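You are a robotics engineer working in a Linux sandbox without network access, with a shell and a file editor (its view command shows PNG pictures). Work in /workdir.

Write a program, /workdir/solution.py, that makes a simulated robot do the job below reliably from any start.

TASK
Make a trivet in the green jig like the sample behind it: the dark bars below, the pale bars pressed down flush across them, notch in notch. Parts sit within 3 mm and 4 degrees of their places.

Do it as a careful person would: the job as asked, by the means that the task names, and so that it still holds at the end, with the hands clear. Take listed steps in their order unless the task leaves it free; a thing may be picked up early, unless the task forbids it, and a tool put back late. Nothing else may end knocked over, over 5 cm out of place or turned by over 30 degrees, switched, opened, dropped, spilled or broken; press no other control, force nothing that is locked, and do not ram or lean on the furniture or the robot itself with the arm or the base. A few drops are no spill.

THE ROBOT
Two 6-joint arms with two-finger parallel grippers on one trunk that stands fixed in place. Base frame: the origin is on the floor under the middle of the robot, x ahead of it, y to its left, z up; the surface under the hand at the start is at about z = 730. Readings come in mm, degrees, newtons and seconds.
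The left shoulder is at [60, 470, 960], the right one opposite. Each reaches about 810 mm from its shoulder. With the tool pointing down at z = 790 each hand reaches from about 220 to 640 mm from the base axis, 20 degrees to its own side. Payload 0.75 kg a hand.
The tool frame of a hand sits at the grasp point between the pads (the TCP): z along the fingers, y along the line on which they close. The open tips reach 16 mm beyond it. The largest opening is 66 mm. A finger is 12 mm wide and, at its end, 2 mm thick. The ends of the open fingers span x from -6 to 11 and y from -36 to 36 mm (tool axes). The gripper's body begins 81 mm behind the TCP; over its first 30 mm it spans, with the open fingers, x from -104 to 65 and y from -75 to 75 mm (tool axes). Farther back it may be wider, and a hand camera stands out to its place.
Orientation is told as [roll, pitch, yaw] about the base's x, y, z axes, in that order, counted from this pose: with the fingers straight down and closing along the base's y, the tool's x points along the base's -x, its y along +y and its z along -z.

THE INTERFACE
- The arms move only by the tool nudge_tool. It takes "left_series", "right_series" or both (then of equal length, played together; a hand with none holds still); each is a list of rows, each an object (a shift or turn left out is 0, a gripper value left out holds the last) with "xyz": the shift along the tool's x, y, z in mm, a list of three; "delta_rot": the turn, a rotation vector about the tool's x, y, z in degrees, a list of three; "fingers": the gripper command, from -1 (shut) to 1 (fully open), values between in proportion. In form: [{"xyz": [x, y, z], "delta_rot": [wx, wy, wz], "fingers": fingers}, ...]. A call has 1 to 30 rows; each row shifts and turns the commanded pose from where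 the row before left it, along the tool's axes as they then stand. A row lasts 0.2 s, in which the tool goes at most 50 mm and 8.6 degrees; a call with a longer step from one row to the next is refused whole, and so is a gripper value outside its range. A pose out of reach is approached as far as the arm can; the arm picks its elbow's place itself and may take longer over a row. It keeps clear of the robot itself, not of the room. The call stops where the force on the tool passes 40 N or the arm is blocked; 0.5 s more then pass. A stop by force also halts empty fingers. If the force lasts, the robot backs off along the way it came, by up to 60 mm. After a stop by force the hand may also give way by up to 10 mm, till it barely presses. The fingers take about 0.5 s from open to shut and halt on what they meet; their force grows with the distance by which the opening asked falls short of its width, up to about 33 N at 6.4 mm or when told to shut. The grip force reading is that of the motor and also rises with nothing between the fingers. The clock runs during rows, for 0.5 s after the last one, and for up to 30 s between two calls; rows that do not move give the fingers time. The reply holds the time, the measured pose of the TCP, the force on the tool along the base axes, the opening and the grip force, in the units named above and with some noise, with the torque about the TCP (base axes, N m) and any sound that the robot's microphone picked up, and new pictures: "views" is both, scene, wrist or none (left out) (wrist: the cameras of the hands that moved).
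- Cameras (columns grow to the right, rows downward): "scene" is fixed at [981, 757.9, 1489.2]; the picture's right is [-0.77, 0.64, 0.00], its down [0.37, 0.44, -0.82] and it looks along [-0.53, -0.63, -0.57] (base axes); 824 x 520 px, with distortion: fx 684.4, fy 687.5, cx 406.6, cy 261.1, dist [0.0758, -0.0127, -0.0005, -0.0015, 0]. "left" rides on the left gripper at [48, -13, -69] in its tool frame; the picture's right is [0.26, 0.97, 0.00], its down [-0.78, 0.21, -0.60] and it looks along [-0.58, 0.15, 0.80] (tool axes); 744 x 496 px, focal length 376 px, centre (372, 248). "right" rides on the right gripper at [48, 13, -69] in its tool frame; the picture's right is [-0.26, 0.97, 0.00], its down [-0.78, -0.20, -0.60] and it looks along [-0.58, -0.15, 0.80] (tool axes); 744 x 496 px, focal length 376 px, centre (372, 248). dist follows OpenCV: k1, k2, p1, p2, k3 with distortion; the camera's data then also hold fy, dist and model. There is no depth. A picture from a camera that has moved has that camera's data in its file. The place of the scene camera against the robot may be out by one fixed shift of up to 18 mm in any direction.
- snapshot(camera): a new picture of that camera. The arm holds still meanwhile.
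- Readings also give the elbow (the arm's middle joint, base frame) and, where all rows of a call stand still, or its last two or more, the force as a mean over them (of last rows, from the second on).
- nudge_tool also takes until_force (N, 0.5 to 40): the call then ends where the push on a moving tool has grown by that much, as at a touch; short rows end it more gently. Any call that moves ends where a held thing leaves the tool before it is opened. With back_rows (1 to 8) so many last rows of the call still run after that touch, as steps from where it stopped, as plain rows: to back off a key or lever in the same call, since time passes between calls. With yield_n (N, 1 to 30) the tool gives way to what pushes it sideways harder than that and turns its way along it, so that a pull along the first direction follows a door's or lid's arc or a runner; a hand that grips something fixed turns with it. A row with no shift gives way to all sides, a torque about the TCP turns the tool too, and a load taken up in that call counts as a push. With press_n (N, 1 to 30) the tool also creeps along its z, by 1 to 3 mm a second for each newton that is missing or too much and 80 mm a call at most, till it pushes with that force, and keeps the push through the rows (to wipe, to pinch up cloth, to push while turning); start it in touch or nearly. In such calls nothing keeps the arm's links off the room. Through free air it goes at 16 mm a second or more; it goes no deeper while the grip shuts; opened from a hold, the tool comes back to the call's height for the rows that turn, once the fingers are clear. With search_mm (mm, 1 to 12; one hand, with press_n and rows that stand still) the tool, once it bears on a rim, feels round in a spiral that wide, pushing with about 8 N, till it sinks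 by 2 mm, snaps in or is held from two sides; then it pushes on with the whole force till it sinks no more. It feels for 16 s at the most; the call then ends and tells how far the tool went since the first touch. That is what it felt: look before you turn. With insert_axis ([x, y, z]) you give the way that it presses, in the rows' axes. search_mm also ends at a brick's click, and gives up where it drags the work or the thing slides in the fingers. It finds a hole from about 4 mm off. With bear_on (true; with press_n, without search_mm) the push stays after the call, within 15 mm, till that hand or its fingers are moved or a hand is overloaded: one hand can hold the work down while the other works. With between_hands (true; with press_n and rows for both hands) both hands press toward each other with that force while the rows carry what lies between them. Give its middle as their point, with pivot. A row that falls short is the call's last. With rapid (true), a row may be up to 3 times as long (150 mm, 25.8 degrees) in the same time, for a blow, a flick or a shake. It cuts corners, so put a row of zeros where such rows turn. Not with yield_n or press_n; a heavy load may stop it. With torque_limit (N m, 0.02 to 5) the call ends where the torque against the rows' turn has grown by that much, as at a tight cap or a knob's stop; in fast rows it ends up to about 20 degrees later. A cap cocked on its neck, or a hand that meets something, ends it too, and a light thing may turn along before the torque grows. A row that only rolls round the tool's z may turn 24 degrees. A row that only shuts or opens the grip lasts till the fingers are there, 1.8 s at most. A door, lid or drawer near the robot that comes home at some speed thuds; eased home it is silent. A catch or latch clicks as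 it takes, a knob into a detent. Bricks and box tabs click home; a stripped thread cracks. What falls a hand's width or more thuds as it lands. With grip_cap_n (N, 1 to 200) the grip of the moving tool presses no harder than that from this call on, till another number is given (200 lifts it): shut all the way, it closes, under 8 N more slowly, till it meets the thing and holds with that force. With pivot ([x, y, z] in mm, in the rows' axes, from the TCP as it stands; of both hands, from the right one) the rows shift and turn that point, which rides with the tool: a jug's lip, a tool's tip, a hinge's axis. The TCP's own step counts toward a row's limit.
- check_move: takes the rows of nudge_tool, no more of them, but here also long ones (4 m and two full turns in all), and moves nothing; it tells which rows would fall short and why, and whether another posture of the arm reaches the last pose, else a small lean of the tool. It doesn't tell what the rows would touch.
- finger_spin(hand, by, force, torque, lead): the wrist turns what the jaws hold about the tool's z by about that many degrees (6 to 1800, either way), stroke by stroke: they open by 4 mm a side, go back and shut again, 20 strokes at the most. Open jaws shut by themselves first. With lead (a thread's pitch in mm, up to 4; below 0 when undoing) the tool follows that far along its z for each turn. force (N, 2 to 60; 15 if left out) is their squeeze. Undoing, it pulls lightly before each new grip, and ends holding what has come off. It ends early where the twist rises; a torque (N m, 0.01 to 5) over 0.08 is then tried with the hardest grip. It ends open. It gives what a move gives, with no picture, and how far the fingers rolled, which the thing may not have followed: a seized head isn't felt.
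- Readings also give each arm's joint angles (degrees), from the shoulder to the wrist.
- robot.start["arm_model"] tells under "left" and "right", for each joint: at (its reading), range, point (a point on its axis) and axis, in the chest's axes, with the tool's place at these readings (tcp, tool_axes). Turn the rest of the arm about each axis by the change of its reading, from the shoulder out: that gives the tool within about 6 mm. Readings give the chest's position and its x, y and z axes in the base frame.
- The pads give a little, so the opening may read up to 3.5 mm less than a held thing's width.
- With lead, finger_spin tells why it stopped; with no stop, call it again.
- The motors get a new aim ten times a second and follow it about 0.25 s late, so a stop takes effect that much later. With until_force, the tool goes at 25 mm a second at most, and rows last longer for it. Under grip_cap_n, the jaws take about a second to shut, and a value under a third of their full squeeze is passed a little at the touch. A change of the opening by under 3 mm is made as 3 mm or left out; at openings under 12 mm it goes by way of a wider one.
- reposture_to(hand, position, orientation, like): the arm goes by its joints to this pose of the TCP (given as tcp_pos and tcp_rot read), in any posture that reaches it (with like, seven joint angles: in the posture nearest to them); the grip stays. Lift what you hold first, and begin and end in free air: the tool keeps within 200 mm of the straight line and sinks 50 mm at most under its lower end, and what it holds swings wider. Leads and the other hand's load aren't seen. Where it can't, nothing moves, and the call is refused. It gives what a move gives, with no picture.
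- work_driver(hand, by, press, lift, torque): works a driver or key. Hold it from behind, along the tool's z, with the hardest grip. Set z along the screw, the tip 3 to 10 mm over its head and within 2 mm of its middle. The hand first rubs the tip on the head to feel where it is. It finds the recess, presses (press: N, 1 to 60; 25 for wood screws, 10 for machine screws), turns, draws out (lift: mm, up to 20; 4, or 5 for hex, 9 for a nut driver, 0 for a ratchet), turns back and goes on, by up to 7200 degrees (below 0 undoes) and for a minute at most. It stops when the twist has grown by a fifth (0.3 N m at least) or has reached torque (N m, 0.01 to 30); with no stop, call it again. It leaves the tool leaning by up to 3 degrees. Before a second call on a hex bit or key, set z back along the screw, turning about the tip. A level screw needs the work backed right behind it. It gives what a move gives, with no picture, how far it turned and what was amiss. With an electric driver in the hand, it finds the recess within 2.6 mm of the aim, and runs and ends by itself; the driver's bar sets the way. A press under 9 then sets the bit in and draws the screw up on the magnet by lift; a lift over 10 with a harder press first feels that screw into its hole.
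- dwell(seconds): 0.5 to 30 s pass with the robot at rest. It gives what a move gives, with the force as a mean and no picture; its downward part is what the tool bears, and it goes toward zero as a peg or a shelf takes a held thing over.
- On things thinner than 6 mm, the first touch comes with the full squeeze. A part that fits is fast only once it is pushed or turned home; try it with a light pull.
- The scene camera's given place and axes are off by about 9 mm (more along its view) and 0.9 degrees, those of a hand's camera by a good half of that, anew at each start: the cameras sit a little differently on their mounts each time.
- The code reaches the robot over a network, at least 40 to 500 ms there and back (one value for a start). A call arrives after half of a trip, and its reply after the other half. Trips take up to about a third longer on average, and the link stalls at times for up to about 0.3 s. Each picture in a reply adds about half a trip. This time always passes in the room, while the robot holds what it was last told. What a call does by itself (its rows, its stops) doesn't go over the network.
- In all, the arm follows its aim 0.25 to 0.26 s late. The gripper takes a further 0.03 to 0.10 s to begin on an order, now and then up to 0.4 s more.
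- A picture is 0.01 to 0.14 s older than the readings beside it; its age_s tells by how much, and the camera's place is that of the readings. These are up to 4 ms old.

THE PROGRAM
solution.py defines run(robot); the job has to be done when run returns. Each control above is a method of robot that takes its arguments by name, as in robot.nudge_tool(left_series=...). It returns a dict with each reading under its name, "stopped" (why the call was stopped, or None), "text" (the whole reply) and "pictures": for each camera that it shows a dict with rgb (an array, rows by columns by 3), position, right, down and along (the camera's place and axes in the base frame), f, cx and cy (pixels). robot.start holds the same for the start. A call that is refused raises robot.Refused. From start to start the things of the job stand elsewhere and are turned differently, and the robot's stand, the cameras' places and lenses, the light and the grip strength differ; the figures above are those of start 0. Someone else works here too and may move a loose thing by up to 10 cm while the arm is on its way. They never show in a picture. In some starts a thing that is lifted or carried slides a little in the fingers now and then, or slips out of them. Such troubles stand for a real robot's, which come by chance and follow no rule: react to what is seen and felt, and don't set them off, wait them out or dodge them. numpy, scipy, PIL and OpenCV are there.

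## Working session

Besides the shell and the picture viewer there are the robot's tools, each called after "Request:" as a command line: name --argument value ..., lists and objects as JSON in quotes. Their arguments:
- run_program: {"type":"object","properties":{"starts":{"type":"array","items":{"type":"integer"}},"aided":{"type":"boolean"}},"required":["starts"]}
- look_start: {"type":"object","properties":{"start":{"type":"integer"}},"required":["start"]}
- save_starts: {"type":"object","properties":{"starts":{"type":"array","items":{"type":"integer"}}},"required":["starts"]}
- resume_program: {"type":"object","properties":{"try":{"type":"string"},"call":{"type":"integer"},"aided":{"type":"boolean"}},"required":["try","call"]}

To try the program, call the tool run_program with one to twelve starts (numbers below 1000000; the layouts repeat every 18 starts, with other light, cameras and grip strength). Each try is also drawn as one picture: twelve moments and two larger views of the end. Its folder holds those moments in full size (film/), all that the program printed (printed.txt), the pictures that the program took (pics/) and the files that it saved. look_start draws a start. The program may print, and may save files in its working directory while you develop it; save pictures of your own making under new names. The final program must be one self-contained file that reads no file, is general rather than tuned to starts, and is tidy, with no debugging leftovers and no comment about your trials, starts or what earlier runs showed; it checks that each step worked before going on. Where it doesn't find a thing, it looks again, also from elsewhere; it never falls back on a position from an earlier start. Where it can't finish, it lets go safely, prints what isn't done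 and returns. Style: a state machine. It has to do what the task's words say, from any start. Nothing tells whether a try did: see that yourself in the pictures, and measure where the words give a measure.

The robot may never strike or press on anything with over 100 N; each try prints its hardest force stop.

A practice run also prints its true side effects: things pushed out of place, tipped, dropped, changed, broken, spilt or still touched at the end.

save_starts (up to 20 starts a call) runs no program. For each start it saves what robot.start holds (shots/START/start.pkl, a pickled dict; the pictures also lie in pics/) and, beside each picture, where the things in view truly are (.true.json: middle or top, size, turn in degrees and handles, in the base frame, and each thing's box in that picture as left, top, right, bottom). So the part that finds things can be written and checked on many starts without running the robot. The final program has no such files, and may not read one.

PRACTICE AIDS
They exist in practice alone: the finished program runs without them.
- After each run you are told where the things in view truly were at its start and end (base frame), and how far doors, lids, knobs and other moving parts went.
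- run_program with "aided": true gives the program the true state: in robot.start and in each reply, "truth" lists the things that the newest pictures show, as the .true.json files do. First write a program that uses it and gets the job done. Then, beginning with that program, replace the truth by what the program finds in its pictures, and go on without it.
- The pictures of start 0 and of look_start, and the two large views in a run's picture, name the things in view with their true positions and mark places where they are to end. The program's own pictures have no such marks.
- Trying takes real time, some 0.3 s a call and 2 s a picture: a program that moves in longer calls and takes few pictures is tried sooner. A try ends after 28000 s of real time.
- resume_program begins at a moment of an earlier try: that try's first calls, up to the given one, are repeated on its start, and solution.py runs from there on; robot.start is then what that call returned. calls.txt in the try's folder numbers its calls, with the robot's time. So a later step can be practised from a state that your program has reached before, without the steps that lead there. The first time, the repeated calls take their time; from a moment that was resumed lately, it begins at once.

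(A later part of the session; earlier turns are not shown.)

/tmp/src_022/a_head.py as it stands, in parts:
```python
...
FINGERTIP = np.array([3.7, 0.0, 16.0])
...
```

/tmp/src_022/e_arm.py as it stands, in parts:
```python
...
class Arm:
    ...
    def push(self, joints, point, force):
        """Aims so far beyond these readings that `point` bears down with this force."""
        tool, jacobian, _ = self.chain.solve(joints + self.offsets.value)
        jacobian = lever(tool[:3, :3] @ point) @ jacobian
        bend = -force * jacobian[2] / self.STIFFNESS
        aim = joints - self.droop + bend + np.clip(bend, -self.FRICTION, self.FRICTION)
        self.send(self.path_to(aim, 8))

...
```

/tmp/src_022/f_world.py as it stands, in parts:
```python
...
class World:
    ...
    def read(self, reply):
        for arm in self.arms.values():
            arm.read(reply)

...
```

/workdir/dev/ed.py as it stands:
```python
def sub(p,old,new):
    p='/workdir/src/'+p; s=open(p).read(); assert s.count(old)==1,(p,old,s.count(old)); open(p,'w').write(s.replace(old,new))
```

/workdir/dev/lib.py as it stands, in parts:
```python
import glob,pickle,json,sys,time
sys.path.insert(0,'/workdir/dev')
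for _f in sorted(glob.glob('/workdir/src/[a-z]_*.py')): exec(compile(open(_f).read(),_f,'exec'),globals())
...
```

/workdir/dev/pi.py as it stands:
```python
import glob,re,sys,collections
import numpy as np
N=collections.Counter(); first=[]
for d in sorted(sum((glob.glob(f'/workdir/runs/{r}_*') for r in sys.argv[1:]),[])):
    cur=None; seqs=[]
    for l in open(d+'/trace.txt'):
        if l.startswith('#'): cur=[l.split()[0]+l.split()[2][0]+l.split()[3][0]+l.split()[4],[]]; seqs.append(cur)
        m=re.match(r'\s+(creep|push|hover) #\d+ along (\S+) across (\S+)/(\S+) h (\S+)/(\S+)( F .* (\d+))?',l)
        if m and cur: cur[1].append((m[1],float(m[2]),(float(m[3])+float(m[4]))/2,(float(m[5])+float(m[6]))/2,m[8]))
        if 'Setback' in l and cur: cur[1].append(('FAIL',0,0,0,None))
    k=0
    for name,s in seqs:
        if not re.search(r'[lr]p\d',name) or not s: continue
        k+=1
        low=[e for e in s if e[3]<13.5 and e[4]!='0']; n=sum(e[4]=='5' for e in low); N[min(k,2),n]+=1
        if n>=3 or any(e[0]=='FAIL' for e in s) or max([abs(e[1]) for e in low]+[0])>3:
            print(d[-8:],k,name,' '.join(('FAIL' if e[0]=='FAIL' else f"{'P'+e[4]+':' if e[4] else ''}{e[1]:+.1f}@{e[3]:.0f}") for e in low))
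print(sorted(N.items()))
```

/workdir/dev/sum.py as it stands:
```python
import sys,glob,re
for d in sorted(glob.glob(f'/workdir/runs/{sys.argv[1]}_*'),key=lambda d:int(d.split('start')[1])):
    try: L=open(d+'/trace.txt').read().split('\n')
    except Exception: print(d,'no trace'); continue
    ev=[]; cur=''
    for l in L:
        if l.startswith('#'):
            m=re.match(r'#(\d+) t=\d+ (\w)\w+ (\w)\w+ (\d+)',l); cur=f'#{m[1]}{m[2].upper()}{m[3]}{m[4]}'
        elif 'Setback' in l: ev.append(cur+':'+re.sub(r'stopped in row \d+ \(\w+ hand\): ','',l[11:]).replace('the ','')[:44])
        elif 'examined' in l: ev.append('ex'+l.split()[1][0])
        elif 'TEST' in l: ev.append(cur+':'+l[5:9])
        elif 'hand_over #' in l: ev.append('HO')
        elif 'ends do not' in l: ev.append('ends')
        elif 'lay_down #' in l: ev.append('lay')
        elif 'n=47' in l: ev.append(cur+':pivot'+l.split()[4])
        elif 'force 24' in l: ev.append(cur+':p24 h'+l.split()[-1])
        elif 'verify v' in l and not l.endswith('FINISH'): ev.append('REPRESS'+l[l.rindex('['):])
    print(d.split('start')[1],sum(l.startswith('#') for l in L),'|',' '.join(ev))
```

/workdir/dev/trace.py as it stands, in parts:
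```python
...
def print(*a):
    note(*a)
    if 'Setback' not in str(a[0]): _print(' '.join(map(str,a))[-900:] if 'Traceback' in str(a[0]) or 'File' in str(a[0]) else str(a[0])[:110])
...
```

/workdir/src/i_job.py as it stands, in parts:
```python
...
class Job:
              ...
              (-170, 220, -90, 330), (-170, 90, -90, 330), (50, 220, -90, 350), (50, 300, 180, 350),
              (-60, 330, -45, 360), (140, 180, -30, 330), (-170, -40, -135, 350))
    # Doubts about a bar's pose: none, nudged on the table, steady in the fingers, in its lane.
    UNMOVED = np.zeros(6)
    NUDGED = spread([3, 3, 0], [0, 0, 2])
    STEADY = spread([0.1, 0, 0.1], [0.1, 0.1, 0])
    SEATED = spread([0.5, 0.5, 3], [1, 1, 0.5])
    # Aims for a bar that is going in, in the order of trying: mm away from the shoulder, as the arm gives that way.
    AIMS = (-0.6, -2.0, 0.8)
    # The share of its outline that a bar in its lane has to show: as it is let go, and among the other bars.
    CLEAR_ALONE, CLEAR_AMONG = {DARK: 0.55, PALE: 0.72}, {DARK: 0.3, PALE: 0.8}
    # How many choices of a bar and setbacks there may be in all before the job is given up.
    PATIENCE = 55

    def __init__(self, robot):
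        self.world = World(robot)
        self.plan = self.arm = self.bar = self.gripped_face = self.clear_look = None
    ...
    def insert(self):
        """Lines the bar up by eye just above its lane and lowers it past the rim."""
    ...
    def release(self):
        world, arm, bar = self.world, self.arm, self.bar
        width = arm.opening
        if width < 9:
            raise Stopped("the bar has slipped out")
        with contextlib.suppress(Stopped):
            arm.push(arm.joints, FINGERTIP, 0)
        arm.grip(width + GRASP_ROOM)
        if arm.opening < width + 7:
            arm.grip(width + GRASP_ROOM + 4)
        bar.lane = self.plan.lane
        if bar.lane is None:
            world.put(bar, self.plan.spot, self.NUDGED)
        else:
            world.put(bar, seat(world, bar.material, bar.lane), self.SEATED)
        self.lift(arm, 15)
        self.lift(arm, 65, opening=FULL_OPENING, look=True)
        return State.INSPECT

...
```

```bash
cd /workdir; dev/py dev/sum.py 023; python3 dev/pi.py 023; grep -hE "^#|Setback|examined|press_on|inspect [\[(]|straighten|!call|verify v|search #" runs/023_start323/trace.txt | cut -c1-150 | tail -48
```

```text
312 13 | lay lay #213Rp190:INSERT: bar rests on rim #213Rp190:INSERT: bar rests on rim ends exT
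313 11 | lay
314 13 | #139Ld124:GRASP: held thing left tool; commanded pose  ends ends exT exT lay
315 12 | lay lay
316 10 | #202Rp190:INSERT: bar rests on rim
317 13 | #50Ld190:p24 h2.3 #50Ld190:p24 h-18.1 exT HO lay lay
318 13 | lay lay lay
319 11 | ends exT
320 13 | exT lay ends exT #334Rp124:PUSH_IN: bar did not go down
321 14 | exT exT lay lay ends exT
322 12 | exT lay
323 12 | lay #195Rp124:PUSH_IN: bar did not go down #195Rp124:PUSH_IN: bar did not go down #195Rp124:PUSH_IN: bar did not go down #195Rp124:PUSH_IN: bar did not go down lay REPRESS[] -> CHOOSE exT #289Rp124:PUSH_IN: bar did not go down
start312 1 #213rp190 FAIL FAIL -1.5@12 -0.5@12 -0.6@7 P5:-0.8@4 P10:-0.7@3
start316 2 #202rp190 FAIL -0.6@13 -0.7@8 P5:-1.4@0
start317 5 #425rp124 -0.6@13 +0.1@10 P5:-3.7@-0
start318 5 #363rp124 -0.7@13 -0.6@9 P5:-2.0@2 P10:-3.9@-3
start320 5 #334rp124 -2.8@9 -2.7@9 -0.6@9 P5:+0.3@8 -3.7@9 -2.8@9 -2.7@10 -0.7@9 P5:-0.9@8 -0.4@8 P5:-0.3@8 FAIL -0.0@13 -0.0@8 P5:-0.1@3 P10:-0.3@2
start323 1 #195rp124 -1.1@13 -0.7@8 P5:+0.0@8 -2.5@9 P5:-1.8@8 -0.3@8 P5:+0.1@8 FAIL -0.2@13 -0.1@9 P5:+1.4@7 -0.7@12 -1.6@13 -0.1@11 P5:+1.3@7 +1.5@7 P5:+1.5@7 FAIL -0.9@13 +0.9@10 P5:+1.5@9 -2.4@10 -2.5@10 -0.3@12 -0.7@10 P5:-0.4@9 +0.4@9 P5:+0.6@9 FAIL -1.5@10 -1.7@10 -1.7@9 +0.5@9 P5:+0.4@9 +0.3@9 P5:+0.2@9 +0.3@9 P5:+0.2@9 FAIL
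start323 2 #289rp124 -1.2@10 -1.1@9 P5:-0.4@8 -5.4@9 -3.5@11 -3.2@10 -1.1@9 P5:-0.7@8 +0.5@8 P5:+0.8@8 FAIL +0.3@9 P5:+0.8@8 -7.4@10 -5.4@11 -2.3@12 -1.1@9 P5:-0.9@9 +1.2@8 P5:+1.3@2
[((1, 1), 10), ((1, 2), 1), ((1, 12), 1), ((2, 1), 46), ((2, 2), 1), ((2, 4), 1), ((2, 6), 1)]
   inspect [0.4 0.1] [ 0.  0. -1.] -> PRESS
   press_on left lean 1 d190 force 17 h 0.1
   press_on left lean 25 d190 force 17 h 0.1
#86 t=194 left dark 218 mm bar [598.5 206.4 739. ] -> 2 cost 1.7 tilt 24 off 14 roll 0 lean 0
   inspect [ 0.4 -0.6] [-0. -0. -1.] -> PRESS
   press_on left lean 9 d218 force 17 h 0.2
   press_on left lean 31 d218 force 17 h -0.1
#117 t=245 left dark 190 mm bar [605.4 294.6 739. ] -> 1 cost 4.1 tilt 32 off 50 roll 0 lean 0
   inspect [0.5 0. ] [ 0. -0. -1.] -> PRESS
   press_on left lean 18 d190 force 17 h -0.3
   press_on left lean 42 d190 force 17 h -0.4
#147 t=293 left dark 124 mm bar [405.7 226.9 739. ] -> [348. -36.] cost 4.6 tilt -0 off -20 roll 0 lean 0
   inspect ('table', True) [ 0. -0. 89.] -> CHOOSE
#163 t=321 right dark 124 mm bar [348.4 -37.5 739. ] -> 0 cost 0.5 tilt 14 off -23 roll 0 lean 0
   inspect [ 0.4 -0. ] [ 0. -0. -0.] -> PRESS
   press_on right lean 1 d124 force 17 h -0.2
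   press_on right lean 17 d124 force 17 h 0.1
#195 t=379 right pale 124 mm bar [ 381.1 -207.1  739. ] -> 0 cost 0.5 tilt 14 off -22 roll 0 lean 0
Setback in PUSH_IN: the bar did not go down
Setback in PUSH_IN: the bar did not go down
Setback in PUSH_IN: the bar did not go down
Setback in PUSH_IN: the bar did not go down
   inspect ('table', False) [  0.   0. 120.] -> VERIFY
   verify v72 [('d124', [0.3, 0.1]), ('d190', [0.5, 0.8]), ('d218', [0.3, 0.5]), ('d190', [0.4, 0.3]), ('d124', [0.4, 0.4])] [] -> CHOOSE
   examined True [ 395.7 -188.8  738.7] [ -1.  -0. 120.]
   search #289 -> CHOOSE
#289 t=561 right pale 124 mm bar [ 319.1 -182.9  739. ] -> 0 cost 0.6 tilt 14 off -22 roll 0 lean 0
Setback in PUSH_IN: the bar did not go down
   inspect [0.5 0.3] [-1. -0. 89.] -> PRESS
   press_on right lean 0 p124 force 17 h 0.0
   press_on right lean 17 p124 force 17 h -0.5
#344 t=644 right pale 190 mm bar [ 559.3 -249.6  739. ] -> 1 cost 0.8 tilt -14 off -17 roll 0 lean 0
   inspect [ 0.2 -0.1] [ 0.  0. 89.] -> PRESS
   press_on right lean 0 p190 force 17 h -0.5
   press_on left lean 1 p190 force 17 h -0.1
#378 t=704 right pale 218 mm bar [ 574.9 -200.3  739. ] -> 2 cost 2.4 tilt 14 off 54 roll 0 lean 0
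   inspect [0.3 0.2] [-1. -0. 89.] -> PRESS
   press_on right lean 10 p218 force 17 h -0.5
   press_on left lean 10 p218 force 17 h 0.6
#414 t=775 right pale 190 mm bar [ 547.6 -138.6  739. ] -> 3 cost 4.5 tilt 32 off 52 roll 0 lean 0
   inspect [0.3 2. ] [-1.  0. 89.] -> PRESS
   press_on right lean 17 p190 force 17 h -0.4
   press_on left lean 18 p190 force 17 h -0.2
#454 t=853 left pale 124 mm bar [ 395.5 -188.9  739. ] -> 4 cost 15.0 tilt 32 off 51 roll -8 lean -8
   inspect [0.2 1.9] [ 0.  0. 89.] -> PRESS
   press_on left lean 30 p124 force 17 h -0.1
   press_on right lean 31 p124 force 17 h -0.5
   verify v118 [('d124', [0.1, -0.0]), ('d190', [0.1, 0.4]), ('d218', [0.5, 0.4]), ('d190', [0.3, 0.2]), ('d124', [0.4, -0.1]), ('p124', [0.2, 0.7]), 
```

```bash
cd /workdir; awk '/^#195/,/^#344/' runs/023_start323/trace.txt | grep -vE "find v|h [23][0-9]\.|h 4[0-9]\.|examine|recover|stopped" | cut -c1-120 | head -100
```

```text
#195 t=379 right pale 124 mm bar [ 381.1 -207.1  739. ] -> 0 cost 0.5 tilt 14 off -22 roll 0 lean 0
   fit v52 approach n=2 0.98  bar [-0.2  0.2  0. ] [ 0.   0.  -0.2] tool [ 0.6 -0.6 -1. ] op 50.0
     hover #197 [ 0.4  0.6 34. ]
   fit v53 approach n=2 0.93  bar [-0.  -0.1  0. ] [0. 0. 0.] tool [ 0.  -0.1 -0.3] op 50.0
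     creep #198 [-1.3  0.8 15.9]
     creep #199 [ 0.5 -0.3  5.3]
     creep #200 [ 0.5 -0.3  0.4]
   fit v54 carry n=3 0.94  bar [0.2 0.1 0.4] [ 0.2 -0.3 -0.3] tool [ 0.3 -0.1 -0.1] op 12.9
   fit v55 insert n=2 0.95  bar [ 0.1 -0.  -0.1] [-0.3  0.1 -0.1] tool [-0.6 -0.3 -1.1] op 12.9
   fit v56 insert n=2 0.95  bar [ 0.2 -0.  -0.1] [-0.1  0.  -0. ] tool [-0.5  0.2 -0.3] op 12.9
   fit v57 insert n=2 0.90  bar [ 0.2 -0.  -0.1] [-0.1 -0.  -0. ] tool [ 0.   0.1 -0.1] op 12.9
     creep #207 along -1.2 across 1.8/1.3 h 18.6/18.3
     creep #208 along -0.8 across 0.2/0.0 h 18.8/18.3
     creep #209 along -1.1 across 0.5/0.5 h 13.5/13.4
     creep #210 along -0.7 across 0.1/0.1 h 8.3/8.3
     push #211 along 0.0 across -0.4/-0.7 h 7.9/7.9 F [-2.9 -3.1 12.2] 5
     creep #212 along -2.5 across 0.6/-0.1 h 8.4/9.3
     push #213 along -1.8 across -0.0/-0.8 h 7.9/8.2 F [-4.  -5.2 11.4] 5
     creep #214 along -0.3 across -0.3/-1.1 h 8.0/8.0
     push #215 along 0.1 across -0.3/-1.3 h 7.9/8.0 F [-10.2 -12.7  12.1] 5
Setback in PUSH_IN: the bar did not go down
   fit v58 carry n=2 0.89  bar [ 0.  -0.  -0.1] [-0.1 -0.1  0. ] tool [-0.4  1.1 -0.2] op 12.9
   fit v59 insert n=2 0.92  bar [ 0.  -0.  -0.1] [-0.1 -0.1  0. ] tool [ 0.1 -0.1  0. ] op 12.9
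   fit v60 insert n=2 0.91  bar [ 0.1 -0.  -0.1] [-0.1 -0.2  0. ] tool [-0.2  0.3 -0.4] op 12.9
   fit v61 insert n=2 0.95  bar [ 0.1 -0.  -0. ] [-0.1 -0.1  0. ] tool [-0.  -0.2 -0. ] op 12.9
     creep #222 along -0.2 across 0.4/0.1 h 13.5/13.2
     creep #223 along -0.1 across 0.4/0.1 h 8.7/8.9
     push #224 along 1.4 across -0.0/-1.0 h 7.1/6.8 F [ 0.7  3.3 10.3] 5
     creep #225 along -0.7 across 1.1/-0.4 h 12.0/12.0
     creep #226 along -1.6 across 0.9/-0.8 h 13.3/13.8
     creep #227 along -1.6 across 1.0/-0.6 h 13.3/13.6
     creep #228 along -0.1 across 0.9/-0.2 h 10.7/10.7
     push #229 along 1.3 across 0.8/-0.2 h 7.2/6.8 F [-7.4 -7.5  8.1] 5
     creep #230 along 1.5 across 0.8/-0.3 h 7.1/6.6
     push #231 along 1.5 across 0.6/-0.9 h 6.7/7.1 F [-11.2 -13.1  11.3] 5
Setback in PUSH_IN: the bar did not go down
   fit v62 carry n=2 0.91  bar [ 0.4 -0.1 -1.1] [ 0.1 -2.7  0.3] tool [-0.2  0.7  0.2] op 12.9
   fit v63 insert n=2 0.89  bar [ 0.1 -0.  -0. ] [ 0.1 -0.   0. ] tool [-0.1  0.8  0.3] op 12.9
   fit v64 insert n=2 0.96  bar [ 0.1  0.  -0. ] [ 0. -0.  0.] tool [-0.2 -0.1 -0.1] op 12.9
   fit v65 insert n=2 0.96  bar [ 0.1  0.  -0. ] [ 0.  -0.1 -0. ] tool [-0.2  0.1  0. ] op 12.9
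     creep #237 along -2.0 across 1.6/1.1 h 19.8/19.1
     creep #238 along 0.1 across -0.5/-1.0 h 19.7/18.4
     creep #239 along 0.1 across 0.6/0.1 h 18.5/17.4
     creep #240 along -0.9 across 0.3/-0.1 h 13.1/12.6
     creep #241 along 0.9 across 0.1/-0.4 h 10.2/9.5
     push #242 along 1.5 across -0.1/-1.0 h 9.2/8.5 F [-5.1 -5.  12.6] 5
     creep #243 along -2.4 across 0.4/-0.7 h 9.5/10.2
     creep #244 along -2.5 across 1.0/-0.2 h 9.6/10.6
     creep #245 along -0.3 across 0.8/-0.7 h 11.4/11.6
     creep #246 along -0.7 across 1.0/-0.3 h 9.3/9.7
     push #247 along -0.4 across 0.7/-0.2 h 9.1/8.7 F [-9.1 -8.1 12.2] 5
     creep #248 along 0.4 across -0.2/-1.0 h 9.1/8.8
     push #249 along 0.6 across -0.5/-1.4 h 9.0/8.8 F [-11.8 -13.7  13.7] 5
Setback in PUSH_IN: the bar did not go down
   fit v66 carry n=2 0.85  bar [ 0.1 -0.  -0. ] [-0.  -0.2  0. ] tool [-0.4  0.3 -0.6] op 12.9
   fit v67 insert n=2 0.86  bar [ 0.1 -0.  -0. ] [-0.  -0.2  0. ] tool [0.1 0.3 0.1] op 12.9
   fit v68 insert n=2 0.85  bar [ 0.  -0.  -0.1] [-0.1 -0.3  0. ] tool [ 0.  -0.1 -0.2] op 12.9
   fit v69 insert n=2 0.97  bar [-0.  -0.  -0.1] [-0.  -0.2  0. ] tool [-0.4  0.2  0.1] op 12.9
     creep #256 along 0.4 across -0.8/-0.1 h 17.2/16.4
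     creep #257 along -1.5 across 0.2/0.6 h 10.0/10.3
     creep #258 along -1.7 across 0.6/0.6 h 9.4/9.9
     creep #259 along -1.7 across 0.7/0.6 h 9.1/9.8
     creep #260 along 0.5 across 0.2/0.3 h 9.3/9.4
     push #261 along 0.4 across 0.7/-0.2 h 8.5/8.8 F [ 4.9  6.2 13. ] 5
     creep #262 along 0.3 across 0.7/-0.4 h 8.5/8.8
     push #263 along 0.2 across 0.7/-0.3 h 8.6/8.6 F [ 8.2  9.6 13.1] 5
     creep #264 along 0.3 across 0.7/-0.6 h 8.6/9.0
     push #265 along 0.2 across 0.5/-0.7 h 8.4/8.9 F [-1.4 -1.2 11. ] 5
Setback in PUSH_IN: the bar did not go down
   fit v70 carry n=2 0.87  bar [-0. -0. -0.] [-0.  -0.1  0. ] tool [-0.  0. -0.] op 12.9
   fit v71 lay_down n=3 0.85  bar [-0.4 -0.1  0.7] [ 0.3 -1.5  0. ] tool [ 0.1 -0.8 -0.1] op 12.9
     hover #269 z ends [752.8 756.6] [2.1 1.6 2.9]
     creep #270 z ends [742.3 745.7] [-6.1 -7.2  3.4]
     creep #271 z ends [737.6 741.2] [-6.8 -6.2  4.8]
     push #272 z ends [737.3 741.3] [ 0.3 -1.9  6.2]
   lay_down #272 -> RELEASE
     push #273 z ends [737.4 741.5] [-1.4 -1.8 -0.6]
   inspect ('table', False) [  0.   0. 120.] -> VERIFY
   verify v72 [('d124', [0.3, 0.1]), ('d190', [0.5, 0.8]), ('d218', [0.3, 0.5]), ('d190', [0.4, 0.3]), ('d124', [0.4, 0.
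   calib [ 1.3 -0.4  0.1 -1.7 -1.   0.4] [ 0.   0.2 -0.3  0.1  0.   0. ] [ 0.   1.4 -1.  -0.1  0.7  0.2] [-1.2]
   calib [-2.3 -1.   0.5  4.4  2.5 -1. ] [ 0.   0.4 -0.3  0.  -0.1  0. ] [-0.6 -0.4  0.1  1.  -0.1 -1. ] [-1.2]
   fit v77 search n=18 0.95  bar [-4.7  0.6 -0.3] [ 0.7 -1.   0.2] tool [0. 0. 0.] op 65.9
   fit v78 search n=12 0.95  bar [-0.  0. -0.] [ 0.6 -1.  -0. ] tool [0. 0. 0.] op 65.9
   search #289 -> CHOOSE
#289 t=561 right pale 124 mm bar [ 319.1 -182.9  739. ] -> 0 cost 0.6 tilt 14 off -22 roll 0 lean 0
   fit v79 approach n=2 0.98  bar [-0.3  0.1  0. ] [ 0.   0.  -0.1] tool [ 0.3 -0.8 -0.3] op 50.0
     hover #291 [ 0.9 -0.5 32. ]
   fit v80 approach n=2 0.92  bar [-0.1  0.   0. ] [ 0.  0. -0.] tool [-0.1 -0.   0. ] op 50.0
     creep #292 [-0.2  0.4 16.5]
     creep #293 [ 0.2 -0.6  5.9]
     creep #294 [ 0.2 -0.1 -0.1]
   fit v81 carry n=3 0.94  bar [ 0.  -0.2  0.1] [-0.1 -0.5  0.4] tool [-0.1  0.  -0.1] op 12.9
   fit v82 insert n=3 0.96  bar [ 0.2 -0.  -0.1] [-0.2 -0.  -0.1] tool [-0.4  0.3 -0.6] op 12.9
   fit v83 insert n=2 0.94  bar [ 0.2  0.  -0.1] [-0.1  0.1 -0. ] tool [-0.2  0.  -0.1] op 12.9
   fit v84 insert n=2 0.96  bar [ 0.1  0.  -0.1] [-0.   0.1 -0. ] tool [-0.1  0.2  0. ] op 12.9
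     creep #302 along 0.8 across -0.7/-1.0 h 17.0/15.6
     creep #303 along -1.2 across 0.4/0.4 h 10.0/9.7
     creep #304 along -1.1 across 0.2/0.4 h 8.8/8.7
     push #305 along -0.4 across 0.3/-0.2 h 8.0/7.8 F [ 7.2  9.7 14.2] 5
     creep #306 along -5.4 across 0.6/0.1 h 8.3/9.8
```

```bash
cd /workdir; awk '/^#50 /,/^#1[0-9][0-9]/' runs/023_start317/trace.txt | grep -vE "find v" | cut -c1-140 | head -70; grep -h "force 24" runs/01[47]_*/trace.txt runs/02*/trace.txt | awk '{print $5,$4,$NF}' | tr '\n' ';'
```

```text
#50 t=146 left dark 190 mm bar [552. 263. 739.] -> 3 cost 1.8 tilt 24 off 14 roll 0 lean 0
   fit v16 approach n=2 0.89  bar [0.6 0.1 0. ] [0. 0. 0.] tool [ 0.2  0.4 -0.2] op 49.8
     hover #52 [ 0.4 -1.7 34.3]
   fit v17 approach n=2 0.93  bar [0.1 0.1 0. ] [ 0.  0. -0.] tool [-0.1  0.   0.5] op 49.8
     creep #53 [-2.   1.9 16. ]
     creep #54 [-0.6  1.1 15.2]
     creep #55 [-1.  -0.3  6.4]
     creep #56 [ 0.2 -1.2  0.1]
   fit v18 carry n=3 0.92  bar [-0.2  0.1 -0.2] [0.3 1.  0.1] tool [0.1 0.4 0.6] op 13.2
   fit v19 insert n=2 0.90  bar [ 0.  -0.  -0.1] [ 0.1  0.1 -0. ] tool [-0.5 -0.2  0. ] op 13.2
     hover #60 along 1.0 across -0.5/0.4 h 32.8/36.5
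   fit v20 insert n=2 0.92  bar [ 0.  -0.  -0.1] [ 0.   0.1 -0. ] tool [-0.3 -0.1 -0.4] op 13.2
     hover #61 along 0.1 across 1.0/0.1 h 24.4/25.8
   fit v21 insert n=2 0.92  bar [ 0.  -0.  -0.1] [ 0.  0. -0.] tool [ 0.1 -0.   0.3] op 13.2
     creep #62 along -0.2 across 0.3/-0.8 h 17.2/18.2
     creep #63 along -0.2 across 1.1/0.1 h 11.4/11.7
     creep #64 along 0.3 across 0.8/-0.2 h 4.4/4.3
     push #65 along -0.6 across -0.2/0.7 h 2.0/-1.1 F [-1.5  4.4  5.7] 5
     push #66 along 1.6 across -2.8/-0.7 h 7.7/5.4 F [-11.   14.2   1.7] 0
   fit v22 inspect n=6 0.91  bar [0.  1.1 2.4] [-33.3  -1.1  -0.1] tool [-0.4  0.1 -0.9] op 66.0
   inspect [1.4 3.6] [-33.  -1.   1.] -> STRAIGHTEN
     hover #71 [505.8   3.4 785.3] [ 13.1 -17.4  -2.8]
     creep #72 [504.4   3.9 775. ] [-12.   17.1   2.3]
     creep #73 [505.5   4.3 774.7] [-3.7  3.4  3.1]
     creep #74 [503.6   3.9 759.5] [-12.5  16.3   1.7]
     creep #75 [505.2   4.9 755. ] [-11.7  15.1   3.6]
     push #77 [506.3   5.7 757.4] [-10.6  19.7  13.7]
   straighten #77 -> RELEASE
     push #78 [509.    0.8 765.1] [ 4.4 -5.9  1.7]
   fit v23 inspect n=6 0.73  bar [1.3 1.8 7. ] [-36.3  -2.3  -0.5] tool [-0.3 -0.1 -0.3] op 65.9
   inspect [ 2.1 10.2] [-36.  -2.   1.] -> STRAIGHTEN
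     hover #83 [505.    4.2 782.9] [ 4.1 -6.9  1.5]
     creep #84 [503.3   4.8 774.2] [-10.9  15.2   2.1]
     creep #85 [504.1   4.7 760.3] [-12.9  15.8   2.8]
     creep #86 [504.3   5.5 755.2] [-12.3  15.    3.9]
     push #88 [505.1   4.4 754. ] [-4.3  8.2 10.1]
   straighten #88 -> RELEASE
     push #89 [505.7   2.4 756.8] [-13.   14.9   0.9]
   fit v24 inspect n=6 0.70  bar [1.6 0.3 7.4] [-35.8  -3.   -0.7] tool [-0.1  0.1 -0.1] op 66.0
   inspect [ 1.7 11.8] [-36.  -3.   1.] -> PRESS
     hover #94 [466.9   3.1 782.9] [ 13.6 -15.   -3. ]
     creep #95 [467.8   4.  772. ] [-12.7  13.4   1.5]
     push #96 [465.7   6.4 762.3] [ 8.9 -9.7 20.1]
   press_on left lean 9 d190 force 17 h 1.8
     hover #100 [581.5   2.4 786.4] [ 1.9 -2.8  2.8]
     creep #101 [579.6   4.5 772. ] [-15.3  13.1   2.6]
     push #102 [573.4   4.7 761.1] [-5.6  3.2 17.4]
   press_on left lean 30 d190 force 17 h -1.2
     hover #104 [580.8   4.1 776.3] [ 16.2 -15.3  -4.2]
     creep #105 [579.7   2.7 774.4] [-14.2  12.7   1.3]
     push #106 [571.9   6.4 764.5] [-0.3 -2.5 27.7]
   press_on left lean 31 d190 force 24 h 2.3
     hover #110 [463.2   5.5 775.7] [ 3.  -5.1 -0.3]
     creep #111 [467.1   4.6 779.2] [-11.7  12.8   3. ]
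     creep #112 [468.6   1.8 777.8] [-13.1  14.6   1.4]
     creep #113 [465.9   3.8 772.4] [-6.6  8.4  2.3]
     push #114 [456.5  14.7 742.2] [-3.1  1.4 14.6]
   press_on left lean 9 d190 force 24 h -18.1
   press #116 -> CHOOSE
   examine d190 at [526.9  -1.  751. ] [ 0.  0. 10.]
   fit v26 search n=18 0.58  bar [-3.4  1.2  4.5] [ 7.3  1.2 -2.8] tool [0. 0. 0.] op 66.0
   fit v27 search n=12 0.89  bar [-0.4  1.   1.4] [-89.1 -11.2   0.1] tool [0. 0. 0.] op 66.0
   examined True [523.    1.1 756.9] [-90.   0.   7.]
   search #121 -> CHOOSE
#121 t=295 right dark 190 mm bar [523.    1.1 756.9] -> None cost 2.0 tilt -24 off -16 roll 0 lean None
p124 9 8.1;p124 18 9.0;p124 25 8.6;d124 1 1.1;d124 8 1.4;p124 17 2.3;p124 9 6.0;p124 0 2.7;p218 10 2.3;p218 19 4.0;p218 25 6.1;p218 31 3.0;p218 10 1.3;p124 32 1.5;p124 43 4.6;p124 31 -0.5;d190 31 2.3;d190 9 -18.1;
```

```bash
cd /workdir; cat > dev/rx.py <<'EOF'
import glob,re,sys
import numpy as np
R=[]
for d in sorted(sum((glob.glob(f'/workdir/runs/{r}_*') for r in sys.argv[1:]),[])):
    L=open(d+'/trace.txt').read().split('\n'); prev=None; cur=''
    for i,l in enumerate(L):
        if l.startswith('#'): p=l.split(); cur=p[2][0]+p[3][0]+p[4]+' '+l[l.index('tilt'):]; prev=None
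        m=re.match(r'\s+(creep|push|hover) #(\d+) along (\S+) across (\S+)/(\S+) h (\S+)/(\S+)( F .* (\d+))?',l)
        if m:
            v=np.array([float(m[3]),(float(m[4])+float(m[5]))/2,(float(m[6])+float(m[7]))/2])
            if m[9]=='0' and prev is not None:
                ins=next((x for x in L[i:i+4] if x.strip().startswith('inspect')),'').strip()
                R.append((d[-3:],m[2],cur,prev[0],prev[1],v-prev[1],ins))
            prev=(m[9] or 'c',v)
for mat in 'dp':
    for k in ('c','5','10'):
        S=np.array([r[5] for r in R if r[2][1]==mat and r[3]==k])
        if len(S): print(mat,k,len(S),'dh pct',np.percentile(S[:,2],[5,25,50,75,95,100]).round(1),'|across| pct',np.percentile(abs(S[:,1]),[50,95,100]).round(1),'|along|',np.percentile(abs(S[:,0]),[50,95,100]).round(1))
for r in R:
    if r[5][2]>3.8 or 'STRAI' in r[6]: print(r[0],r[1],r[2],r[3],r[4].round(1),r[5].round(1),r[6])
EOF
python3 dev/rx.py 014 017 020 021 022 023
```

```text
d c 9 dh pct [-0.1  0.   0.5  1.   2.7  3.4] |across| pct [0.3 0.8 0.8] |along| [0.4 1.5 1.7]
d 5 251 dh pct [-0.4  0.   0.3  1.   3.2  6.4] |across| pct [0.2 1.  2. ] |along| [0.2 1.2 2.3]
d 10 99 dh pct [-1.6 -0.1  0.1  0.5  1.5  4.1] |across| pct [0.2 0.8 1.4] |along| [0.2 0.8 1.1]
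p 5 273 dh pct [-0.6 -0.1  0.3  1.1  3.5  5.3] |across| pct [0.2 1.2 1.5] |along| [0.2 1.3 1.7]
p 10 91 dh pct [-0.4 -0.   0.2  0.8  2.2  3.6] |across| pct [0.1 0.8 1.1] |along| [0.3 1.  1.5]
118 117 ld190 tilt -14 off -17 roll 0 lean 0 5 [-0.8  0.5  0.8] [ 1.5 -0.8  4.4] inspect [0.4 0.4] -> PRESS
118 259 rp218 tilt -0 off -20 roll 0 lean 0 5 [-0.8 -0.2 -0.1] [ 1.2 -0.8  4. ] inspect [0.1 2.4] -> PRESS
130 91 rd190 tilt 24 off 52 roll -8 lean 0 5 [ 0.4 -0.7 -0.7] [0.  0.8 3.9] inspect [ 0.2 -0.4] -> PRESS
133 62 ld190 tilt -14 off -17 roll 0 lean 0 5 [-0.4  0.1 -0.2] [ 0.6 -0.5  4.1] inspect [ 0.  -0.1] -> PRESS
134 294 rp190 tilt -14 off -17 roll 0 lean 0 5 [-0.6  0.2  0.9] [ 1.  -0.8  4.9] inspect [0.5 0.5] -> PRESS
146 130 ld190 tilt 24 off 14 roll 0 lean 0 10 [-1.5  0.1  2.2] [ 0.9 -1.2  4.1] inspect [0.3 0.2] [-0. -0. -0.] -> PRESS
200 291 lp218 tilt -14 off -17 roll 0 lean 0 5 [1.  0.3 1.6] [-0.9 -0.6  3.9] inspect [ 0.4 -0.8] [-0.  0. 90.] -> PRESS
212 98 ld218 tilt 24 off 52 roll 0 lean 0 5 [-0.3  1.  -1.9] [ 2.3 -1.   4.6] inspect [ 0.1 -0.7] [ 0. -0. -0.] -> PRESS
214 364 rp124 tilt 39 off 50 roll 0 lean 0 5 [-1.9  1.5 -1.6] [ 1.7 -1.4  3.9] inspect [0.3 1.4] [-0. -0. 90.] -> PRESS
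232 35 ld124 tilt -14 off -17 roll 0 lean 0 5 [-0.2  0.4  1. ] [ 1.4 -0.7  4. ] inspect [ 0.4 -1.1] [1. 0. 0.] -> PRESS
232 330 rp190 tilt 14 off 54 roll 0 lean 0 10 [-1.  -3.   5.4] [0.5 0.2 0.4] inspect [4.7 6.6] [-37.  -0.  90.] -> STRAIGHTEN
233 277 rp190 tilt -14 off -17 roll 0 lean 0 5 [-1.1  1.   0.3] [ 0.6 -0.5  5.3] inspect [0.1 0.4] [ 1.  0. 89.] -> PRESS
302 248 rp218 tilt -0 off -20 roll 0 lean 0 5 [-1.  -0.7  0. ] [ 0.9 -1.   4.8] inspect [0.4 1.2] [ 0.  0. 90.] -> PRESS
304 393 rp124 tilt 39 off 50 roll 0 lean 0 5 [-1.5  1.2 -0.9] [ 1.4 -0.1  4. ] inspect [0.9 1.2] [ 0. -0. 90.] -> PRESS
305 254 rp190 tilt -14 off -17 roll 0 lean 0 5 [-0.6  0.2  0.1] [ 0.9 -1.   4. ] inspect [0.1 1.6] [ 0.  0. 89.] -> PRESS
310 169 rd218 tilt 14 off 53 roll -15 lean 0 5 [ 0.9 -0.5 -1.5] [1.5 1.5 6.4] inspect [ 0.3 -0.1] [-0. -0. -0.] -> PRESS
317 32 ld124 tilt -14 off -17 roll 0 lean 0 5 [-0.5  0.1  1.2] [ 1.6 -0.6  4.3] inspect [ 0.7 -1.4] [1. 0. 1.] -> PRESS
317 66 ld190 tilt 24 off 14 roll 0 lean 0 5 [-0.6  0.2  0.4] [ 2.2 -2.   6.1] inspect [1.4 3.6] [-33.  -1.   1.] -> STRAIGHTEN
320 318 rp190 tilt -14 off -17 roll 0 lean 0 5 [-1.  -0.4 -0.2] [ 1.6 -0.9  4.6] inspect [0.7 0.3] [ 0. -0. 89.] -> PRESS
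323 397 rp218 tilt 14 off 54 roll 0 lean 0 5 [-0.1  0.6 -1.4] [ 1.3 -1.2  5. ] inspect [0.3 0.2] [-1. -0. 89.] -> PRESS
```

```bash
cd /workdir; rm -rf /tmp/src_023; cp -r src /tmp/src_023; cat > /tmp/e3.py <<'EOF'
import sys; sys.path.insert(0,'/workdir/dev')
from ed import sub
sub('i_job.py', "AIMS = (-0.6, -2.0, 0.8)", "AIMS = (-0.6, -2.0, 1.6)")
sub('i_job.py', "arm.push(arm.joints, FINGERTIP, 0)", "arm.push(arm.joints, FINGERTIP, 2)")
EOF
python3 /tmp/e3.py; dev/mk; sed -i "s/m\[9\]=='0'/m[9] in ('0','2')/" dev/rx.py; sed -i "s/e\[4\]!='0'/e[4] not in ('0','2')/" dev/pi.py; cat src/b_shapes.py src/c_pictures.py src/d_belief.py
```

```text
# ---------------------------------------------------------------- shapes

class Solid:
    """A union of convex pieces of one material, with points sampled along their edges."""

    def __init__(self, material, pieces):
        self.material = material
        self.pieces = []
        samples = []
        for corners in map(np.array, pieces):
            planes = np.unique(ConvexHull(corners).equations.round(5) + 0.0, axis=0)
            self.pieces.append((corners, planes))
            touching = np.abs(corners @ planes[:, :3].T + planes[:, 3]) < 0.01
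            for i, j in itertools.combinations(range(len(corners)), 2):
                faces = planes[touching[i] & touching[j], :3]
                if len(faces) < 2 or material == HIDDEN:
                    continue
                edge = corners[j] - corners[i]
                length = np.linalg.norm(edge)
                count = max(1, int(length))
                rank = np.arange(count)
                points = corners[i] + np.outer((rank + 0.5) / count, edge)
                shared = np.tile(np.r_[edge / length, faces[0], faces[-1]], (count, 1))
                samples.append(np.c_[points, shared, rank - count // 2])
        samples = np.vstack(samples) if samples else np.zeros((0, 13))
        self.points, self.tangents, self.face_a, self.face_b, rank = np.hsplit(samples, [3, 6, 9, 12])
        self.rank = rank[:, 0]


def block(xs, ys, zs):
    return list(itertools.product(xs, ys, zs))


def plate_solid():
    rim = ((0, -PLATE_HEIGHT), (0, -0.8), (0.8, 0))
    return Solid(GREEN, [[(sx * (PLATE_HALF[0] - inset), sy * (PLATE_HALF[1] - inset), z)
                          for sx in (-1, 1) for sy in (-1, 1) for inset, z in rim]])


def holders_solid():
    def wall(thickness):
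        return (0, 0), (thickness, 0), (thickness, HOLDER_HEIGHT), (2, HOLDER_HEIGHT), (0, HOLDER_HEIGHT - 3)

    pieces = []
    for (lane, length), sx in itertools.product(enumerate(LANE_LENGTHS), (-1, 1)):
        y, end = (lane - 2) * PITCH, length / 2 + 0.4
        pieces.append([(sx * (end + u), y + v, z) for u, z in wall(5.2) for v in (-11.5, 11.5)])
        pieces += [[(sx * x, y + sy * (7.3 + u), z) for u, z in wall(4.2) for x in (end - 8, end)]
                   for sy in (-1, 1)]
    return Solid(WHITE, pieces)


def notch_places(length):
    count = 3 if length < 150 else 5
    return (np.arange(count) - count // 2) * PITCH


def bar_solid(material, length):
    """A bar along x, about its middle, as it lies in the trivet: dark with notches up, pale with notches down."""
    faces, top, cut = (-BAR_WIDTH / 2, BAR_WIDTH / 2), BAR_HEIGHT / 2, NOTCH_CHAMFER
    notches = notch_places(length)
    pieces = [block((-length / 2, length / 2), faces, (-top, 0))]
    for a, b in zip(np.r_[-length / 2, notches + NOTCH_WIDTH / 2], np.r_[notches - NOTCH_WIDTH / 2, length / 2]):
        profile = [(a, 0), (b, 0)]
        profile += [(a, top)] if a == -length / 2 else [(a, top - cut), (a + cut, top)]
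        profile += [(b, top)] if b == length / 2 else [(b, top - cut), (b - cut, top)]
        pieces.append([(x, y, z) for x, z in profile for y in faces])
    return Solid(material, [np.array(piece) * [1, 1, 1 if material == DARK else -1] for piece in pieces])


def quarter_turn(frame):
    """The roll about a bar's length that brings its uppermost face to +z."""
    return rolled(np.round(np.arctan2(-frame[2, 1], frame[2, 2]) / (np.pi / 2)) * np.pi / 2)


def face_frame(frame):
    return frame @ quarter_turn(frame)


def is_upright(frame):
    return quarter_turn(frame)[2, 2] > 0.5


def section(frame):
    """The width and the height of a bar that lies like this."""
    return (BAR_WIDTH, BAR_HEIGHT) if abs(quarter_turn(frame)[2, 2]) > 0.5 else (BAR_HEIGHT, BAR_WIDTH)


FINGER = np.array(block((-1.2, 8.7), (0, 1.8), [16]) + block((-21.8, 20.3), (5.7, 27.4), [-42]))
KNUCKLE = np.array([(x, side, z) for x, y, z in ((16, 5, -33), (29, 6.4, -42), (33, 8, -60), (-26, 6.5, -60),
                                                 (-19, 5, -36)) for side in (y, 32)])
FINGER_SOLIDS = {sign: (Solid(BLACK, [FINGER * [1, sign, 1]]), Solid(HIDDEN, [KNUCKLE * [1, sign, 1]]))
                 for sign in (-1, 1)}
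SAMPLE_SOLID = Solid(HIDDEN, [[(130 * np.cos(a), 130 * np.sin(a), z)
                               for a in np.arange(12) * np.pi / 6 for z in (0, BAR_HEIGHT)]])
PALM_SOLID = Solid(HIDDEN, [block((-55, 65), (-80, 80), (-150, -78)), block((-110, -40), (-35, 35), (-160, -78)),
                            block((-45, 45), (-45, 45), (-240, -78))])
LINK_SOLID = Solid(HIDDEN, [block((-45, 45), (-45, 45), (-45, 350))])


# ---------------------------------------------------------------- pictures

class View:
    """One picture. Image points are kept as x / z and y / z in the camera's frame."""

    def __init__(self, camera, picture):
        self.camera = camera
        self.rgb = picture["rgb"].astype(np.float32)
        self.size = np.array(self.rgb.shape[1::-1])
        self.focal = picture["f"]
        self.scale = np.array([picture["f"], picture.get("fy", picture["f"])])
        self.centre = np.array([picture["cx"], picture["cy"]]) - 0.5
        self.distortion = picture.get("dist")
        self.pinned = None

    def pixels(self, spots):
        if self.distortion is not None:
            k1, k2, p1, p2, k3 = self.distortion
            x, y = spots[..., 0], spots[..., 1]
            r2 = np.minimum(x * x + y * y, 2.0)
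            gain = 1 + r2 * (k1 + r2 * (k2 + r2 * k3))
            spots = np.stack([x * gain + 2 * p1 * x * y + p2 * (r2 + 2 * x * x),
                              y * gain + p1 * (r2 + 2 * y * y) + 2 * p2 * x * y], -1)
        return spots * self.scale + self.centre

    def shows(self, spots, margin=5):
        pixels = self.pixels(spots)
        return ((pixels > margin) & (pixels < self.size - 1 - margin)).all(-1)

    def colours(self, spots):
        pixels = self.pixels(spots).astype(np.float32)
        return cv2.remap(self.rgb, pixels[..., 0], pixels[..., 1], cv2.INTER_LINEAR,
                         borderMode=cv2.BORDER_REPLICATE)


def told_pose(picture):
    axes = np.array([picture["right"], picture["down"], picture["along"]]).T
    return pose(Rotation.from_matrix(axes).as_matrix(), picture["position"])


def table_tints(view, eye):
    """The logarithm of the grey table's colour over its green part, in a list that is empty if little of it shows."""
    points = carry(inverse(eye), block(np.arange(320, 760, 6), np.arange(-240, 360, 6), [TABLE_Z]))
    spots = points[:, :2] / np.maximum(points[:, 2:], 1.0)
    colours = view.colours(spots[None])[0, view.shows(spots)]
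    colours = colours[(colours.min(1) > 80) & (colours.max(1) < 245)]
    tints, usual = np.log(colours / colours[:, 1:2]), np.zeros(3)
    for radius in (0.2, 0.1, 0.06, 0.04):
        near = tints[np.linalg.norm(tints - usual, axis=1) < radius]
        if len(near) < 200:
            return []
        usual = np.median(near, 0)
    return [usual]


def above(value, level, softness):
    return 0.5 + 0.5 * np.tanh((value - level) / (2 * softness))


def likeness(colours):
    """How much each colour looks like each of the materials, from 0 to 1."""
    r, g, b = np.moveaxis(colours + 8, -1, 0)
    red, yellow, light = np.log(r / g), np.log(g / b), g - 8
    green = np.maximum(above(g - r, 13, 2), above(-red, 0.24, 0.025))
    brown = above(red, 0.15, 0.035) * above(red - yellow, -0.1, 0.04) * above(-light, -120, 15)
    pale = above((r + g) / 2 - b, 23, 2.5) * above(yellow - red, 0.04, 0.03) * (1 - green)
    grey = (1 - green) * (1 - brown) * (1 - pale)
    dark = np.maximum(brown, 0.7 * above(-light, -25, 5) * (1 - green))
    black = above(-light, -70, 8) * (1 - brown) * above(red, -0.25, 0.04)
    return np.stack([grey * above(light, 45, 8), green, grey * above(light, 90, 15), dark, pale, black], -1)


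def bleached(colours):
    return above(colours[..., :2].min(-1), 247, 2)


def cast_rays(spots, things):
    """Material, depth and index of the nearest of `things` (solid, pose in the camera) at each spot."""
    rays = np.c_[spots, np.ones(len(spots))]
    depth, index = np.full(len(spots), 1e9), np.full(len(spots), -1)
    for number, (solid, frame) in enumerate(things):
        for corners, planes in solid.pieces:
            corners = carry(frame, corners)
            if corners[:, 2].max() < 1:
                continue
            near = np.arange(len(spots))
            if corners[:, 2].min() > 1:
                outline = corners[:, :2] / corners[:, 2:]
                (x0, y0), (x1, y1) = outline.min(0), outline.max(0)
                near = near[(rays[:, 0] > x0) & (rays[:, 0] < x1) & (rays[:, 1] > y0) & (rays[:, 1] < y1)]
                if not len(near):
                    continue
            normals = planes[:, :3] @ frame[:3, :3].T
            slope = normals @ rays[near].T + 1e-12
            crossing = (normals @ frame[:3, 3] - planes[:, 3])[:, None] / slope
            enter = np.where(slope < 0, crossing, -1e9).max(0)
            leave = np.where(slope > 0, crossing, 1e9).min(0)
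            hit = (enter < leave) & (enter > 0) & (enter < depth[near])
            depth[near[hit]], index[near[hit]] = enter[hit], number
    materials = np.array([solid.material for solid, _ in things] + [TABLE])
    return materials[index], depth, index


class Outline:
    """The points where the chosen things should show an edge against another material.

    A dark face at a grazing angle mirrors what lies behind it, so its edge may show anywhere across it."""

    ALIKE = ((TABLE, WHITE), (DARK, BLACK), (WHITE, PALE))

    def __init__(self, view, things, chosen, spacing=5.0):
        found = np.vstack([self.rim(view, things[number], number, spacing) for number in chosen])
        points, normals, owner = found[:, :3], found[:, 3:5], found[:, 5].astype(int)
        inner = np.array([solid.material for solid, _ in things])[owner]
        steps = np.array([-2.5, -0.2, 0.2, 2.5])[:, None, None] / view.focal
        probes = points[:, :2] / points[:, 2:] + steps * normals
        material, depth, index = (a.reshape(4, -1) for a in cast_rays(probes.reshape(-1, 2), things))
        outer = material[2]
        keep = ((index[1] == owner) & (material[0] == inner) & (outer != inner) & (material[3] == outer)
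                & (outer != HIDDEN) & (depth[2] > 0.99 * points[:, 2] - 0.5))
        for a, b in self.ALIKE:
            keep &= ~((inner == a) & (outer == b) | (inner == b) & (outer == a))
        self.view = view
        self.points, self.normals, self.owner = points[keep], normals[keep], owner[keep]
        self.inner, self.outer = inner[keep], outer[keep]
        mirror, magnification = found[keep, 6], view.focal / self.points[:, 2]
        self.sharp = mirror == 0
        self.tolerance = np.hypot(1.1, (0.35 + mirror) * magnification)

    @staticmethod
    def rim(view, thing, number, spacing):
        solid, frame = thing
        eye = inverse(frame)[:3, 3] - solid.points
        facing_a, facing_b = (eye * solid.face_a).sum(1), (eye * solid.face_b).sum(1)
        points = carry(frame, solid.points)
        on_rim = (facing_a * facing_b < 0) & (points[:, 2] > 15)
        squareness = (np.maximum(facing_a, facing_b) / np.linalg.norm(eye, axis=1))[on_rim]
        mirror = BAR_HEIGHT * squareness * ((solid.material == DARK) & (squareness > 0.025) & (squareness < 0.2))
        points = points[on_rim]
        spots = points[:, :2] / points[:, 2:]

        def in_picture(directions):
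            directions = directions[on_rim] @ frame[:3, :3].T
            return (directions[:, :2] - spots * directions[:, 2:]) / points[:, 2:]

        along = in_picture(solid.tangents)
        stretch = np.linalg.norm(along, axis=1) + 1e-9
        normals = along[:, ::-1] * [-1, 1] / stretch[:, None]
        normals *= np.sign((normals * in_picture(solid.face_a + solid.face_b)).sum(1))[:, None]
        stride = np.clip(np.round(spacing / (stretch * view.focal)), 1, 30)
        keep = view.shows(spots) & (solid.rank[on_rim] % stride == 0)
        return np.c_[points, normals, np.full(len(points), number), mirror][keep]

    def sensitivity(self, camera):
        """Pixels that each point moves along its normal per twist about the camera, in base axes."""
        depth = self.points[:, 2:]
        slope = np.c_[self.normals, -(self.normals * self.points[:, :2]).sum(1, keepdims=True) / depth]
        slope = slope / depth * self.view.focal @ camera[:3, :3].T
        return np.c_[slope, np.cross(self.points @ camera[:3, :3].T, slope)]

    def seek(self, reach):
        """Offset in pixels and quality of the best matching edge within `reach` of each point."""
        count = len(self.points)
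        if not count:
            return np.zeros(0), np.zeros(0)
        reach = (np.ones(count) * reach)[:, None]
        widest = int(np.ceil(reach.max()))
        steps = np.arange(-widest - 4.0, widest + 5.0)
        normals = self.normals[:, None] / self.view.focal
        line = (self.points[:, :2] / self.points[:, 2:])[:, None] + steps[:, None] * normals
        sideways = normals[..., ::-1] * [1, -1]
        colours = sum(self.view.colours(line + k * sideways) for k in (-1, 0, 1)) / 3
        rows, like = np.arange(count), likeness(colours)
        inside, outside = like[rows, :, self.inner], like[rows, :, self.outer]
        finger, wood = self.inner == BLACK, np.isin(self.inner, (DARK, PALE))
        glare, shadow = 0.4 * like[..., TABLE], 0.7 * (1 - inside) * above(-colours[..., 1], -55, 8)
        inside[wood], outside[wood] = np.maximum(inside, glare)[wood], np.maximum(outside, shadow)[wood]
        washed_out = bleached(colours) * (self.inner == PALE)[:, None]
        inside, outside = np.maximum(inside, 0.9 * washed_out), outside * (1 - 0.5 * washed_out)
        outside[finger] = above(colours[finger, :, 1], 70, 8)
        fitting = (inside[:, 1:-7] + inside[:, 2:-6]) * (outside[:, 6:-2] + outside[:, 7:-1]) / 4
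        contrast = np.linalg.norm(colours[:, 4:-2] - colours[:, 2:-4], axis=2)
        before, here, after = contrast[:, :-2], contrast[:, 1:-1], contrast[:, 2:]
        steps = steps[4:-4]
        quality = fitting * (here >= before) * (here >= after) * here / (here + 25) * (np.abs(steps) <= reach)
        best = (quality * np.exp(-0.5 * (steps / (reach + 1)) ** 2)).argmax(1)
        before, here, after, quality = (a[rows, best] for a in (before, here, after, quality))
        fraction = np.clip(0.5 * (before - after) / np.minimum(before - 2 * here + after, -1e-6), -0.5, 0.5)
        return steps[best] + fraction, np.where(quality > 0.15, quality, 0.0)


# ---------------------------------------------------------------- what is believed

class Belief:
    """One Gaussian over the errors of all uncertain quantities."""

    def __init__(self):
        self.quantities = []
        self.covariance = np.zeros((0, 0))

    def add(self, quantity, deviations):
        first = len(self.covariance)
        quantity.slot = slice(first, first + len(deviations))
        self.quantities.append(quantity)
        self.covariance = np.pad(self.covariance, (0, len(deviations)))
        self.loosen(quantity, deviations)
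        return quantity

    def loosen(self, quantity, deviations, keep=1.0):
        """Keeps that share of the quantity's present error and adds doubt: per part, or as rows of directions."""
        rows = np.diag(deviations) if np.ndim(deviations) == 1 else deviations
        self.covariance[quantity.slot] *= keep
        self.covariance[:, quantity.slot] *= keep
        self.covariance[quantity.slot, quantity.slot] += rows.T @ rows

    def correct(self, change):
        for quantity in self.quantities:
            quantity.correct(change[quantity.slot])

    def saved(self):
        return self.covariance.copy(), [quantity.value.copy() for quantity in self.quantities]

    def restore(self, saved):
        self.covariance = saved[0].copy()
        for quantity, value in zip(self.quantities, saved[1]):
            quantity.value = value.copy()


class Numbers:
    def __init__(self, count):
        self.value = np.zeros(count)

    def correct(self, change):
        self.value = self.value + change


class Body:
    """An uncertain pose, in the base frame or in the tool frame of the arm that carries it."""

    def __init__(self, value, solids=(), arm=None):
        self.value, self.solids, self.arm = value, solids, arm
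        self.known = False

    def correct(self, change):
        self.value = nudged(self.value, change)

    @property
    def pose(self):
        return self.arm.tool @ self.value if self.arm else self.value

    def motion(self, point, size):
        """Its twist about `point` per error of the believed quantities."""
        result = self.arm.motion(point, size) if self.arm else np.zeros((6, size))
        axes = self.arm.tool[:3, :3] if self.arm else np.eye(3)
        result[:, self.slot] += lever(point - self.pose[:3, 3]) @ np.kron(np.eye(2), axes)
        return result


class Bar(Body):
    def __init__(self, material, length):
        super().__init__(np.eye(4), (bar_solid(material, length),))
        self.material, self.length = material, length
        self.ends = np.array([[-length / 2, 0, 0], [length / 2, 0, 0]])
        self.lane, self.jams = None, 0
        self.failed_grips = []
        self.last_place = None
        self.searches = 0
        self.name = "%s %d mm bar" % ("dark" if material == DARK else "pale", length)

    def lose(self):
        """Marks the bar as one to be looked for, first where it last was."""
        self.last_place = np.r_[self.pose[:2, 3], TABLE_Z]
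        self.arm, self.lane, self.known, self.searches = None, None, False, 0
```

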